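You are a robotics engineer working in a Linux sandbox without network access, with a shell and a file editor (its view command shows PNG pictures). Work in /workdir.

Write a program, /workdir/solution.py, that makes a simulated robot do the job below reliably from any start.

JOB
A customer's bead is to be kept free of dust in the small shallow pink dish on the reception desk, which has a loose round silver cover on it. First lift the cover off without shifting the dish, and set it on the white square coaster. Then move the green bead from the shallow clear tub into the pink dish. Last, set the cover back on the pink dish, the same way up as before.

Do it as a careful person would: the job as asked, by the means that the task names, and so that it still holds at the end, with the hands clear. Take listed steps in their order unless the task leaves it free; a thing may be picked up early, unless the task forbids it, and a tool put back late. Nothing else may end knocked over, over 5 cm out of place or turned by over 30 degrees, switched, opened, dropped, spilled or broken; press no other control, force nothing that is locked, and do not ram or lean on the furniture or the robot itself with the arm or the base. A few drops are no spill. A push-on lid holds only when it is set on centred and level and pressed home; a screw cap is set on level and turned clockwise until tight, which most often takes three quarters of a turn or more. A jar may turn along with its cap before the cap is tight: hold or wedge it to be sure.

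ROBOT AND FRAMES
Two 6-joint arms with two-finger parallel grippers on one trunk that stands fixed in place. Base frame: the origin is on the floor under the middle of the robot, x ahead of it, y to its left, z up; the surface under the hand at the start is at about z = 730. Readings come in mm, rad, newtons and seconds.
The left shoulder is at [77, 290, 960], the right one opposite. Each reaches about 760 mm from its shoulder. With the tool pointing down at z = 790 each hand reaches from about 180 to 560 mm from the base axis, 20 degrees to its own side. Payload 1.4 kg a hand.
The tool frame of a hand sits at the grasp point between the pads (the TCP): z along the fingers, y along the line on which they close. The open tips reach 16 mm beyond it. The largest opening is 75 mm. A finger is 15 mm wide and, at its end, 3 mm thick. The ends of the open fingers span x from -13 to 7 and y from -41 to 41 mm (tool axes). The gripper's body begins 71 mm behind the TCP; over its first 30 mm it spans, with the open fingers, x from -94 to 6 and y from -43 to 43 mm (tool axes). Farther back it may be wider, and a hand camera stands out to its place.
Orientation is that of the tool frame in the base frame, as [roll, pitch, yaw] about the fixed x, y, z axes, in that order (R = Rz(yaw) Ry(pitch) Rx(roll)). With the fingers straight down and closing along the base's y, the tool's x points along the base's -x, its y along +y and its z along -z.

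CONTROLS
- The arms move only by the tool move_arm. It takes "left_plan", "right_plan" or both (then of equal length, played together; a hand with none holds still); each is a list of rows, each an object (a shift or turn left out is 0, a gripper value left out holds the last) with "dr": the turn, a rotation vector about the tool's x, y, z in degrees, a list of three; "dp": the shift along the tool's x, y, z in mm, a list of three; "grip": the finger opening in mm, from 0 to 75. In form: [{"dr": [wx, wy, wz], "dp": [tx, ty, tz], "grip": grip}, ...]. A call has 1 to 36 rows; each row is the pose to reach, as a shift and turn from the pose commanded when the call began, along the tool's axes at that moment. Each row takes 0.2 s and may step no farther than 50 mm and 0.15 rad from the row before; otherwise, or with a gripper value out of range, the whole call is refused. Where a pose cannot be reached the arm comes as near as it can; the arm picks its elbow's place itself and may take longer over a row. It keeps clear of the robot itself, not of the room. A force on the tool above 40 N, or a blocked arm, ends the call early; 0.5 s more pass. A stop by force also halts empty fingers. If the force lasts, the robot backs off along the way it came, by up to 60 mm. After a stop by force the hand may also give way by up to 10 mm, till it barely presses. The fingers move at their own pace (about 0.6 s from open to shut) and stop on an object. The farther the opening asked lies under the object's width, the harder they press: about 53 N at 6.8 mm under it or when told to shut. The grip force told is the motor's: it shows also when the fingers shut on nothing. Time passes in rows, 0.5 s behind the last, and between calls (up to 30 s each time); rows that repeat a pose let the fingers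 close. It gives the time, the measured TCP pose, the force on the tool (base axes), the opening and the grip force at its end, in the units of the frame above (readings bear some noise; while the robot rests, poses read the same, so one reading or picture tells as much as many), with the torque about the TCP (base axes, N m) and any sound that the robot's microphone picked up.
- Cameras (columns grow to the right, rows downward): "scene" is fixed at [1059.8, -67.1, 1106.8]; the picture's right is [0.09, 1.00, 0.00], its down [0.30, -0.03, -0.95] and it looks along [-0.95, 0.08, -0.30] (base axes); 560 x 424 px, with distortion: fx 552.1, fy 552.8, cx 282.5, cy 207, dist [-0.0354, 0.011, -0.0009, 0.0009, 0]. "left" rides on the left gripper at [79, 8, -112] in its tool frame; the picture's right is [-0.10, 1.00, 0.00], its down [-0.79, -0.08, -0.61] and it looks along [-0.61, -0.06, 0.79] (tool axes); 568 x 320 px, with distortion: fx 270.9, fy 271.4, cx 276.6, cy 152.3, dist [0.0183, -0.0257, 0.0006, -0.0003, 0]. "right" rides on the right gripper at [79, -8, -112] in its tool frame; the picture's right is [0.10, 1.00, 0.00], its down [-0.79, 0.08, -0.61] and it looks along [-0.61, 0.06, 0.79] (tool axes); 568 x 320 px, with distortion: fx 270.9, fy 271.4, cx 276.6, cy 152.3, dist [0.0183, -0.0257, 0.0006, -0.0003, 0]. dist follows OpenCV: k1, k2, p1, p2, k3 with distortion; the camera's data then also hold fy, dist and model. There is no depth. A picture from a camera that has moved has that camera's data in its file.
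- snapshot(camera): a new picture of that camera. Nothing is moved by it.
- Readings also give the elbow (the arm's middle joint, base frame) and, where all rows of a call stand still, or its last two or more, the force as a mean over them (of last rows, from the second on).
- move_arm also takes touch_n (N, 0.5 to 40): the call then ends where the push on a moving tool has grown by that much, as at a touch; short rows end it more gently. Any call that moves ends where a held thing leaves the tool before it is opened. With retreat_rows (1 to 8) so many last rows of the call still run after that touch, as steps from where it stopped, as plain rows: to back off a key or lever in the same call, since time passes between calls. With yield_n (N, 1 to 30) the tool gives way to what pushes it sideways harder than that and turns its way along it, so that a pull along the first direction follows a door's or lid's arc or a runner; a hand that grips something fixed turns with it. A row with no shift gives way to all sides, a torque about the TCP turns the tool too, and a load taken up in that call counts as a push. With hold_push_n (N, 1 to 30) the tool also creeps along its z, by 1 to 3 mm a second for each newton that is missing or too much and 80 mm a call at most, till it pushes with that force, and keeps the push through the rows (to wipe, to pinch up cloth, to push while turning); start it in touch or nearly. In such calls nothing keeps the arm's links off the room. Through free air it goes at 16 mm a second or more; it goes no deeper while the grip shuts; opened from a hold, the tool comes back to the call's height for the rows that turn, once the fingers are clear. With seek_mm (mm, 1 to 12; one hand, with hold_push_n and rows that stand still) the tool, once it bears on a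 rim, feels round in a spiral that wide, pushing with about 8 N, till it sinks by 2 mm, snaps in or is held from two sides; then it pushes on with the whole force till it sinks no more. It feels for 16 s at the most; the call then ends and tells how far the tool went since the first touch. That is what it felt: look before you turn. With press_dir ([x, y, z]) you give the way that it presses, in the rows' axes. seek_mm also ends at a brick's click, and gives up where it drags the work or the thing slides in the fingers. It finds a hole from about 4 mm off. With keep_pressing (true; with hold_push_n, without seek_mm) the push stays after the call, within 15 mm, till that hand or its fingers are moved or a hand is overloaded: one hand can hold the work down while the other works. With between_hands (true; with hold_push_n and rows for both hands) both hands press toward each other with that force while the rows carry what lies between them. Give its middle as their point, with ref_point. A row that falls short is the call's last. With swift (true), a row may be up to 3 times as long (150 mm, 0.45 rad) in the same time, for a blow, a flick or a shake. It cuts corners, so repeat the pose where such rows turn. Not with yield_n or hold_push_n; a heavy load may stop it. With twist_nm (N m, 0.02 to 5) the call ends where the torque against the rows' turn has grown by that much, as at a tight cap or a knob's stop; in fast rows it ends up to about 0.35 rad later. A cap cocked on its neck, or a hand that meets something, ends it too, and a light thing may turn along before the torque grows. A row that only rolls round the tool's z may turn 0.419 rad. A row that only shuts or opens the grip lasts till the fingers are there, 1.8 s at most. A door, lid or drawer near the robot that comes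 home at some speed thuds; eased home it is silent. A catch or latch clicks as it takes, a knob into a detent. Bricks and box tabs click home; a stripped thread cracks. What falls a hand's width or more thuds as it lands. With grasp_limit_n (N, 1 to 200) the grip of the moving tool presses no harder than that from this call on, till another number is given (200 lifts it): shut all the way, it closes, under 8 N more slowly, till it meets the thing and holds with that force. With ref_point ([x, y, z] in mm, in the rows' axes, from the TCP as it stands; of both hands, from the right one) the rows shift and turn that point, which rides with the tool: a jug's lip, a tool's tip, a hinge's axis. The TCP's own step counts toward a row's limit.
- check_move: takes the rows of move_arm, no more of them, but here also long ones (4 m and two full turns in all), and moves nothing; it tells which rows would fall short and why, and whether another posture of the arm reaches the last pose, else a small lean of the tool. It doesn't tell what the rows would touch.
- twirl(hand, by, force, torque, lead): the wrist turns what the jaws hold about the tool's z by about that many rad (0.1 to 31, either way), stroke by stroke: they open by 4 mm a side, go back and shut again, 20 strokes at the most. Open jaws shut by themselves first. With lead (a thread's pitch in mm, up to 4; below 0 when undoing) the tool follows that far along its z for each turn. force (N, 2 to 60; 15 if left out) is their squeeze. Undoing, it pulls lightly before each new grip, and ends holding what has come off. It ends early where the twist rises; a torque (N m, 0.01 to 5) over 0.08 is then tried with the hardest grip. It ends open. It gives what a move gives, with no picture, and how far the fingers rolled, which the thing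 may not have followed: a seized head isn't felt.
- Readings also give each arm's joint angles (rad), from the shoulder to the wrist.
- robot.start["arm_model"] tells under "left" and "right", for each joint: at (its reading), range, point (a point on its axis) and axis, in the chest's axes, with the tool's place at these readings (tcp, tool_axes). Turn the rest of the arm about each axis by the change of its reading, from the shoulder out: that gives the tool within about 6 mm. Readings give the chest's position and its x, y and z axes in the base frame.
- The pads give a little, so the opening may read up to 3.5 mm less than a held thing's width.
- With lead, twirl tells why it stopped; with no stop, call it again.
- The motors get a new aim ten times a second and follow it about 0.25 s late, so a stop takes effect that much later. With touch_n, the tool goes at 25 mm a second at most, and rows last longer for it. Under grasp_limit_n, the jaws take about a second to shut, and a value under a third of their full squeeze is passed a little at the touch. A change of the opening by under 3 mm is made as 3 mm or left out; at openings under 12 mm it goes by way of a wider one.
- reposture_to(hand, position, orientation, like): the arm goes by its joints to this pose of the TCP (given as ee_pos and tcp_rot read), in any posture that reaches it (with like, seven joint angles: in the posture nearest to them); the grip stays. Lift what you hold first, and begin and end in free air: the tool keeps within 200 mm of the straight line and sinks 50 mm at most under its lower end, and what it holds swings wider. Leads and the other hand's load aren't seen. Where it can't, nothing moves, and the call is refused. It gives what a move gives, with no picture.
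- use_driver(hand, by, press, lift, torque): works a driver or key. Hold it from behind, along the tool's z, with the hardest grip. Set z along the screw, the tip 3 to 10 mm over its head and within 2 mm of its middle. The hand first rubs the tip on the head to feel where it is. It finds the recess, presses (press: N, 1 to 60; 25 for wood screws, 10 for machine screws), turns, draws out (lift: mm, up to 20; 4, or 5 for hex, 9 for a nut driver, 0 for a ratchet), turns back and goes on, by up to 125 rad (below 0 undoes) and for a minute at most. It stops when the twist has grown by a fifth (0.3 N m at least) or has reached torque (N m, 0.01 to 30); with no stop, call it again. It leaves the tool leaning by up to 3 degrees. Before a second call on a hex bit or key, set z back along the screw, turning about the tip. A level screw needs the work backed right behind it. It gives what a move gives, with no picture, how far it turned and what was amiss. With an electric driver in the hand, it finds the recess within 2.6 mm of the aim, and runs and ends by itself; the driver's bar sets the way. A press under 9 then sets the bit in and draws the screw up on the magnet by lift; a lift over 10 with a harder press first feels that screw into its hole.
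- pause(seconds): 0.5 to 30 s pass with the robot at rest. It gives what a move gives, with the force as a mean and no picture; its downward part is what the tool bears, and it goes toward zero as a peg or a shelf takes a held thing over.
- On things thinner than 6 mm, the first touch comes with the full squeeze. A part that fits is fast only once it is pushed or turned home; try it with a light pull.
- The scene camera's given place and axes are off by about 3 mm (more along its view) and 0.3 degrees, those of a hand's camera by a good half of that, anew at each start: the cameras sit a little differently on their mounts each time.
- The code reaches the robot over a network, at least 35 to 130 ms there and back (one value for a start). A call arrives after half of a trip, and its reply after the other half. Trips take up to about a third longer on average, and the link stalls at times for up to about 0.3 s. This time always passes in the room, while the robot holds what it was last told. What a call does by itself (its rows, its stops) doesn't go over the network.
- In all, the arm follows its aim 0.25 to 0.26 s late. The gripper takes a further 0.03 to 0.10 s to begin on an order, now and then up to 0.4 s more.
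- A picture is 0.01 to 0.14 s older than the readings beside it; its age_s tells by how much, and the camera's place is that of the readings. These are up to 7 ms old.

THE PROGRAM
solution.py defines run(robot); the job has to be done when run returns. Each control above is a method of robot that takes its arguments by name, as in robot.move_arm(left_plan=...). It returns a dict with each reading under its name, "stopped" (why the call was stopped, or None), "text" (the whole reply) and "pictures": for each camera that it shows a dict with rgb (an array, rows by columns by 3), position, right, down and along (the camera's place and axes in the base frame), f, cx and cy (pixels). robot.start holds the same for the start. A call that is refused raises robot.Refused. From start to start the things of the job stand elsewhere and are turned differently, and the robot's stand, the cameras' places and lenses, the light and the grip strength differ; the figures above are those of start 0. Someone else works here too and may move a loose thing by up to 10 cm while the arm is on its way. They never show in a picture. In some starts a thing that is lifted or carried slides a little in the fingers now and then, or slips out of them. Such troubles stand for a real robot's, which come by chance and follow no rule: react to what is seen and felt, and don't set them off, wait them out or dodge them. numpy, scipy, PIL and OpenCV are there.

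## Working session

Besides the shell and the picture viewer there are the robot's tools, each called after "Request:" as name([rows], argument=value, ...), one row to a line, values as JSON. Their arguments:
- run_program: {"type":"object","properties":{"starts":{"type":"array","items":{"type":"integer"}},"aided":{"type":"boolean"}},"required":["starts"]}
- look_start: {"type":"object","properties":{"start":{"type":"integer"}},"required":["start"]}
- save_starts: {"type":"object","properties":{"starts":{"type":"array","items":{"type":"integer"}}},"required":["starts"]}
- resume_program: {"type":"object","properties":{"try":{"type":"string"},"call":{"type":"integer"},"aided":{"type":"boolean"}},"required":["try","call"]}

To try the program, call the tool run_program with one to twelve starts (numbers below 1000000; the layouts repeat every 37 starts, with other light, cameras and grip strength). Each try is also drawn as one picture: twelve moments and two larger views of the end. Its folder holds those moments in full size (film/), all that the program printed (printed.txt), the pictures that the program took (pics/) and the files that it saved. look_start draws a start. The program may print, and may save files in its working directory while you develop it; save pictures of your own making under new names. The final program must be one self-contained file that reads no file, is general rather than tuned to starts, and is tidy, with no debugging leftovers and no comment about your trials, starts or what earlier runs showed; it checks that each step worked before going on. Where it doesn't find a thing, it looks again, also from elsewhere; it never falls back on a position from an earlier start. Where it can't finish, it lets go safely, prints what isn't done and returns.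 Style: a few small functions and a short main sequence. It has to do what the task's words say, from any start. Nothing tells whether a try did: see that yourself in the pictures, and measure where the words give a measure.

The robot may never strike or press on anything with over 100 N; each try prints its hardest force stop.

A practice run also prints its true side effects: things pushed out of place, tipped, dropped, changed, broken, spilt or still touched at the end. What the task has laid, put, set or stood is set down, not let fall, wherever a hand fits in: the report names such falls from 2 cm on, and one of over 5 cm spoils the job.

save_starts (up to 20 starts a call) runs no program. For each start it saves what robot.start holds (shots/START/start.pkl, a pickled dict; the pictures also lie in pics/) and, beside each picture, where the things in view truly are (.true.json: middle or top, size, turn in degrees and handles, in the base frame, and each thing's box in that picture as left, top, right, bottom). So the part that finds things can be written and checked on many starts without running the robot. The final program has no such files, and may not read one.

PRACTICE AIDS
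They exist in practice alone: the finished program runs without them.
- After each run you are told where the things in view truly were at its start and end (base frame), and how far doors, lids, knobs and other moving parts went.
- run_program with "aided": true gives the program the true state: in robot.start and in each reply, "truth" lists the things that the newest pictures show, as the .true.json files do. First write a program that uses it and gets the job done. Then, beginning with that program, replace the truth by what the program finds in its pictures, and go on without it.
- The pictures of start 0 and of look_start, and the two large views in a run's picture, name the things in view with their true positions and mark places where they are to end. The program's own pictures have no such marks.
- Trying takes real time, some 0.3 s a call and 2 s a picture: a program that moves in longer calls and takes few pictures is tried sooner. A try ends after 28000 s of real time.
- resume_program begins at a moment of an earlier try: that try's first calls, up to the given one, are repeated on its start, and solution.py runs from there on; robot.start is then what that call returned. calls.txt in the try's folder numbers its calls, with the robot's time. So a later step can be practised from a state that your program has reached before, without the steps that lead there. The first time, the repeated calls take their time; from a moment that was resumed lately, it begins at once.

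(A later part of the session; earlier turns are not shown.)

View /workdir/runs/021_start1406/film.png

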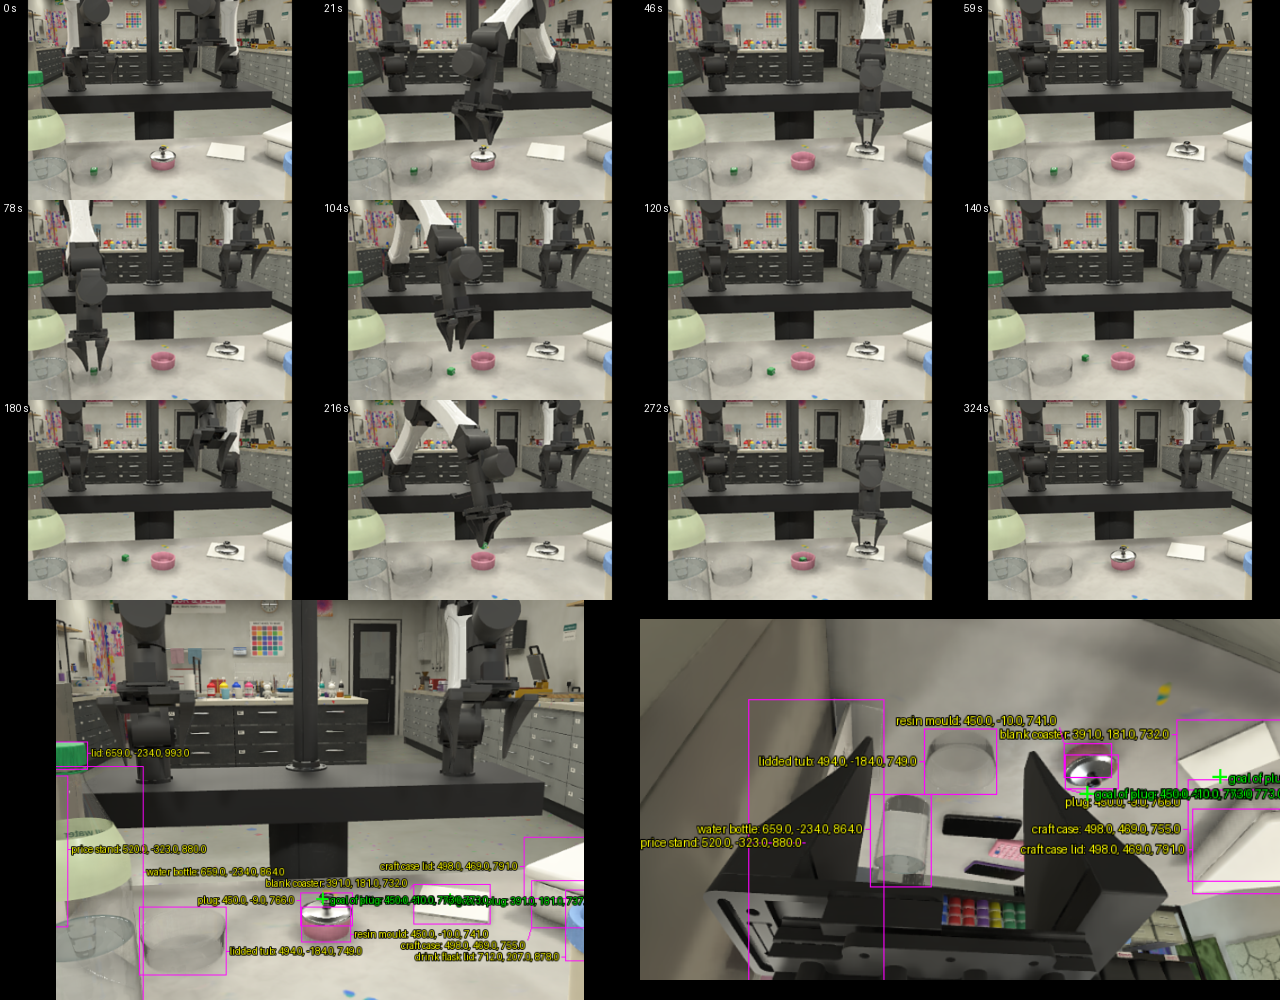

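View /workdir/runs/021_start1405/film.png

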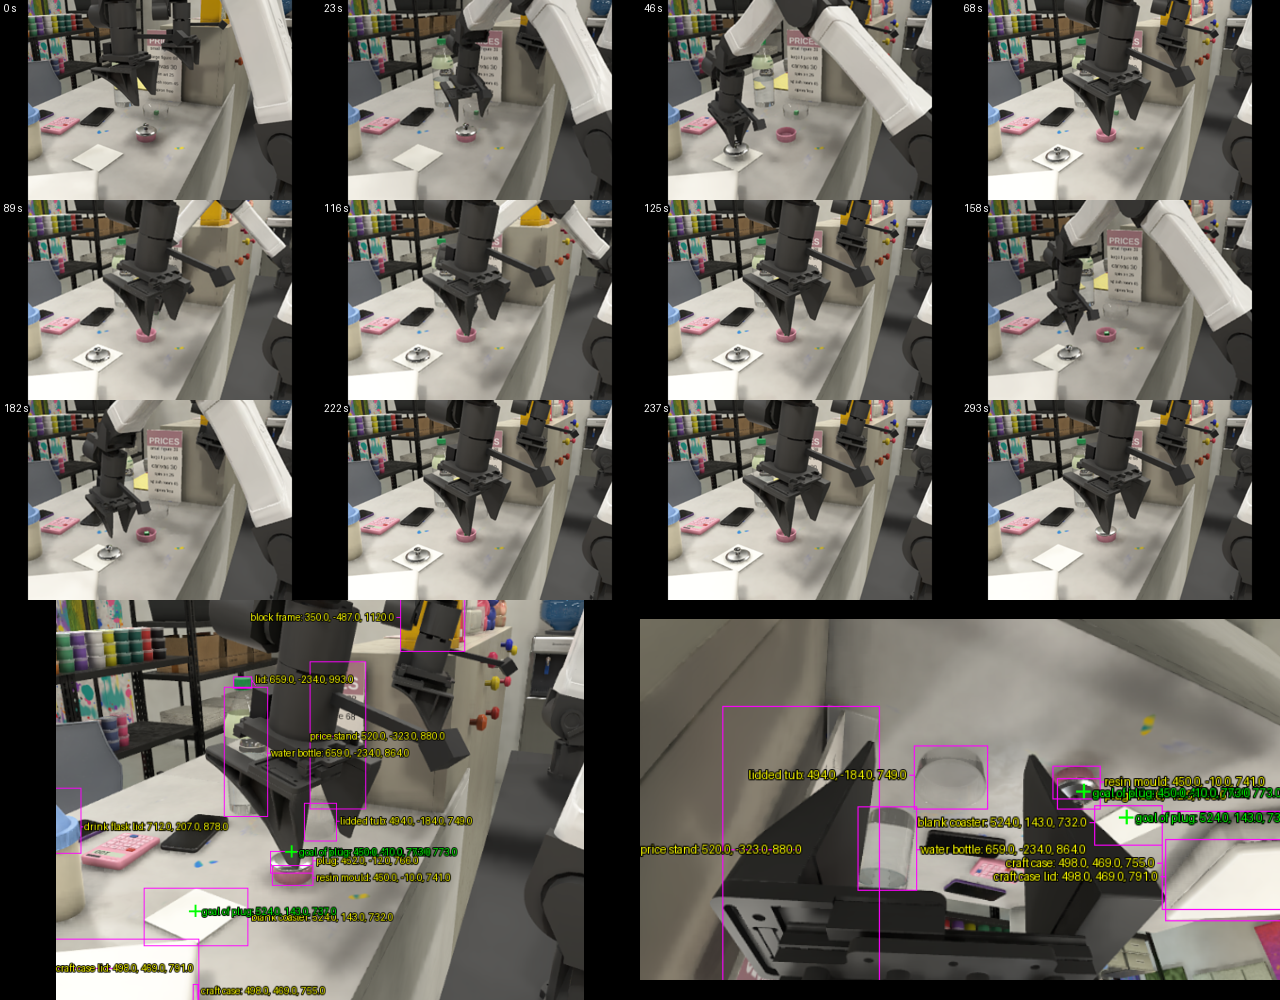

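View /workdir/runs/021_start1407/film.png

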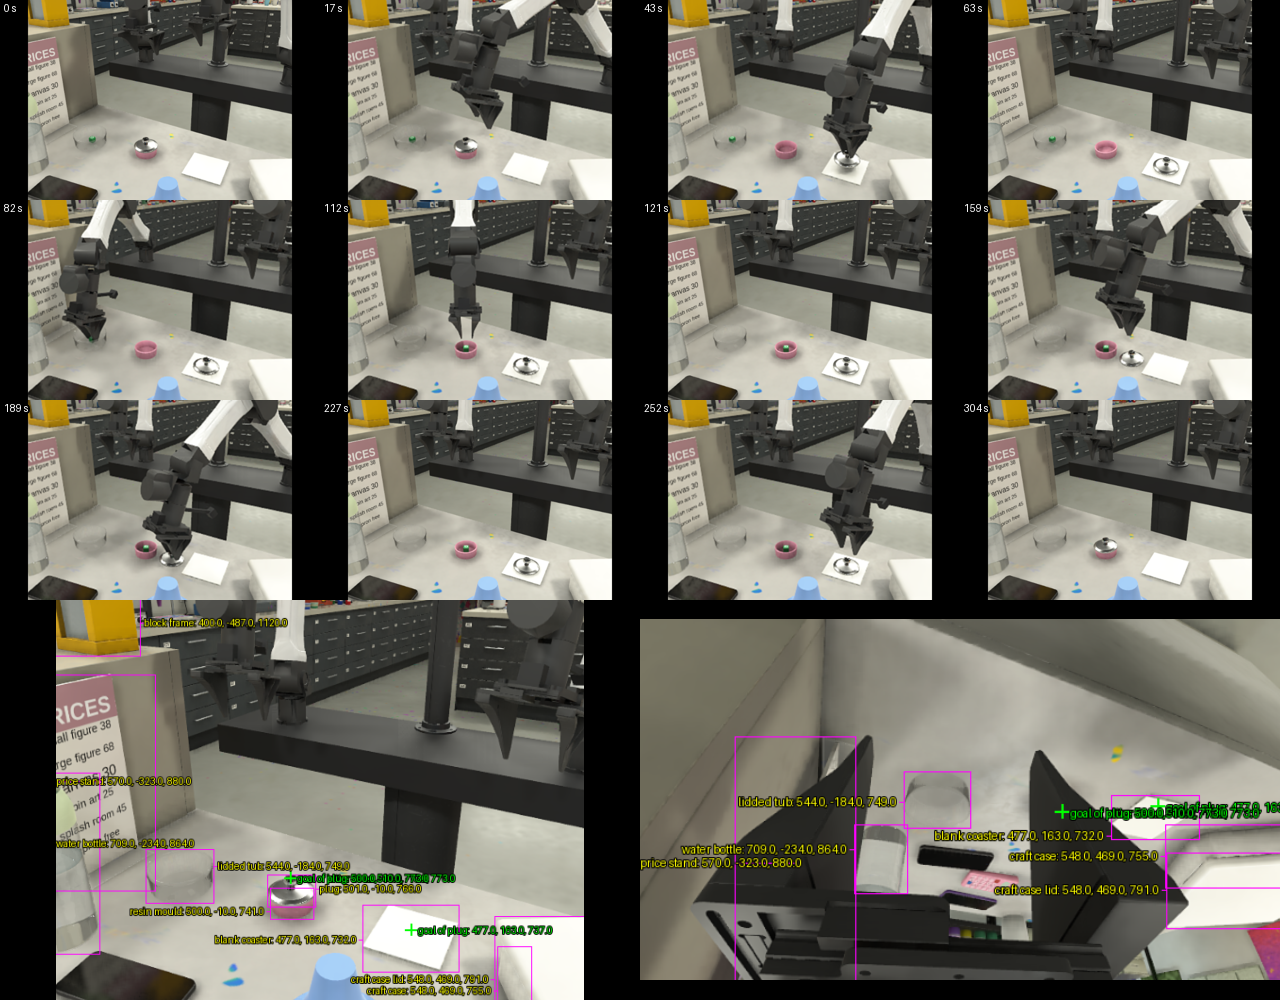

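View /workdir/runs/021_start1400/film.png

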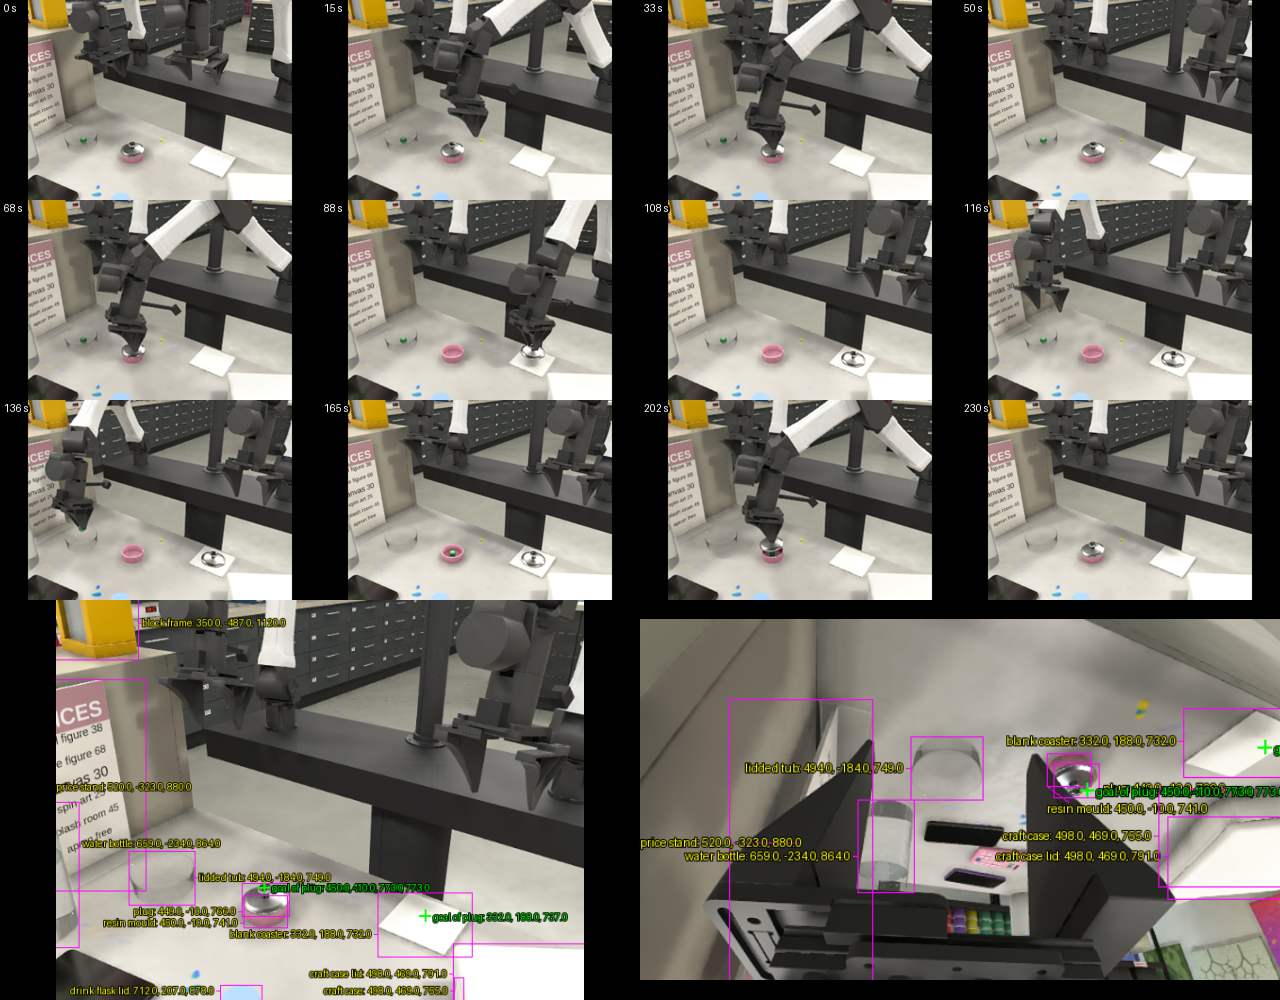

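View /workdir/runs/021_start1404/film.png

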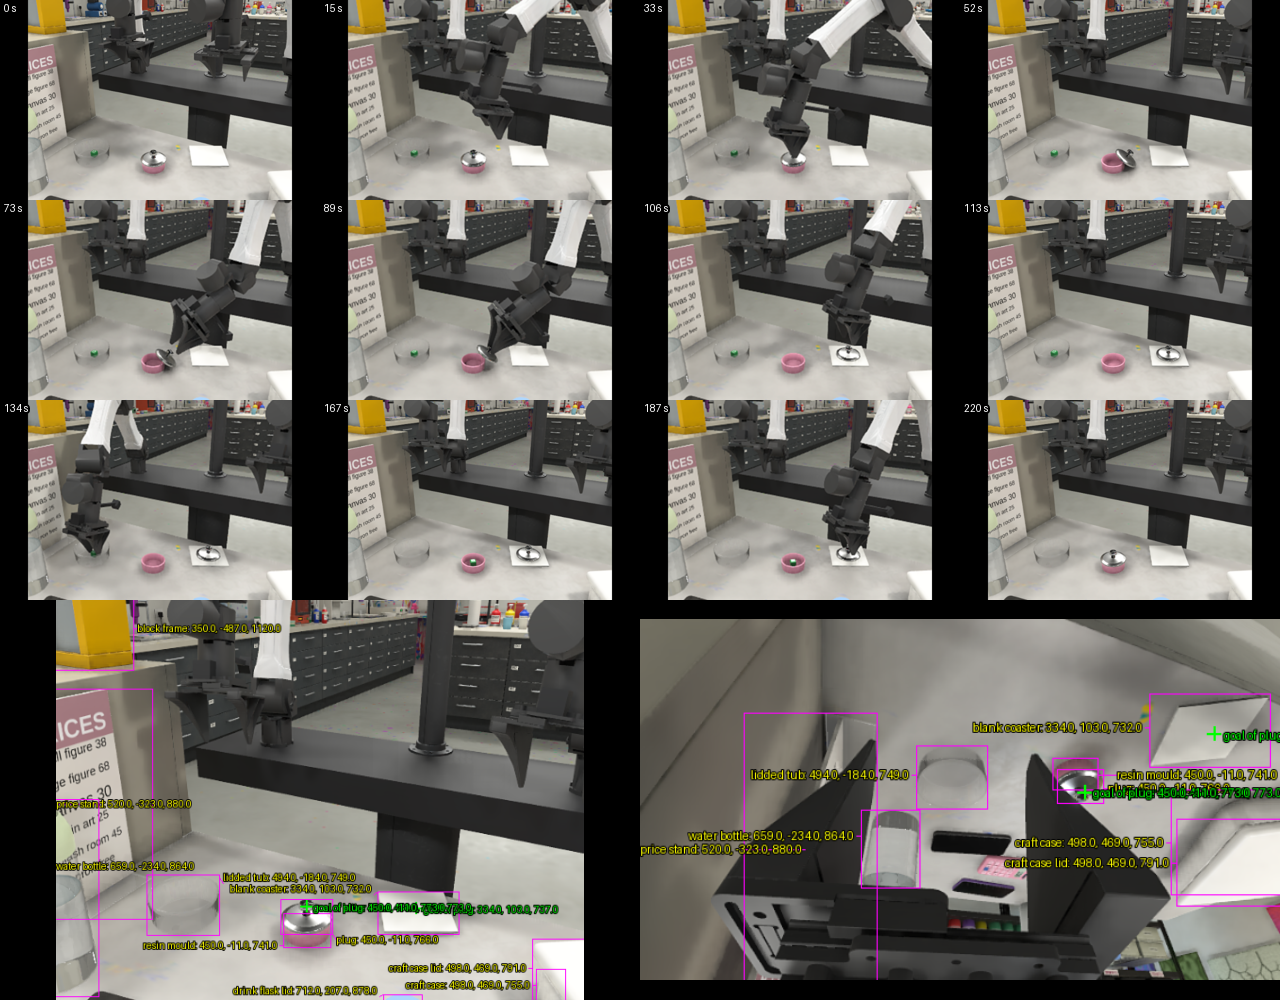

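```bash
cd /workdir && python3 - <<'EOF'
from PIL import Image, ImageDraw
for name,starts in (('a',(1401,1402,1403)),('b',(1408,1409)),('c',(1410,1411))):
    out=Image.new('RGB',(1280,600*len(starts)))
    for i,s in enumerate(starts):
        out.paste(Image.open(f'runs/021_start{s}/film.png').crop((0,0,1280,600)),(0,600*i))
        ImageDraw.Draw(out).text((0,600*i+20),str(s),fill='yellow')
    out.save(f'dev/check021_{name}.png')
EOF
```

```text
(no output)
```

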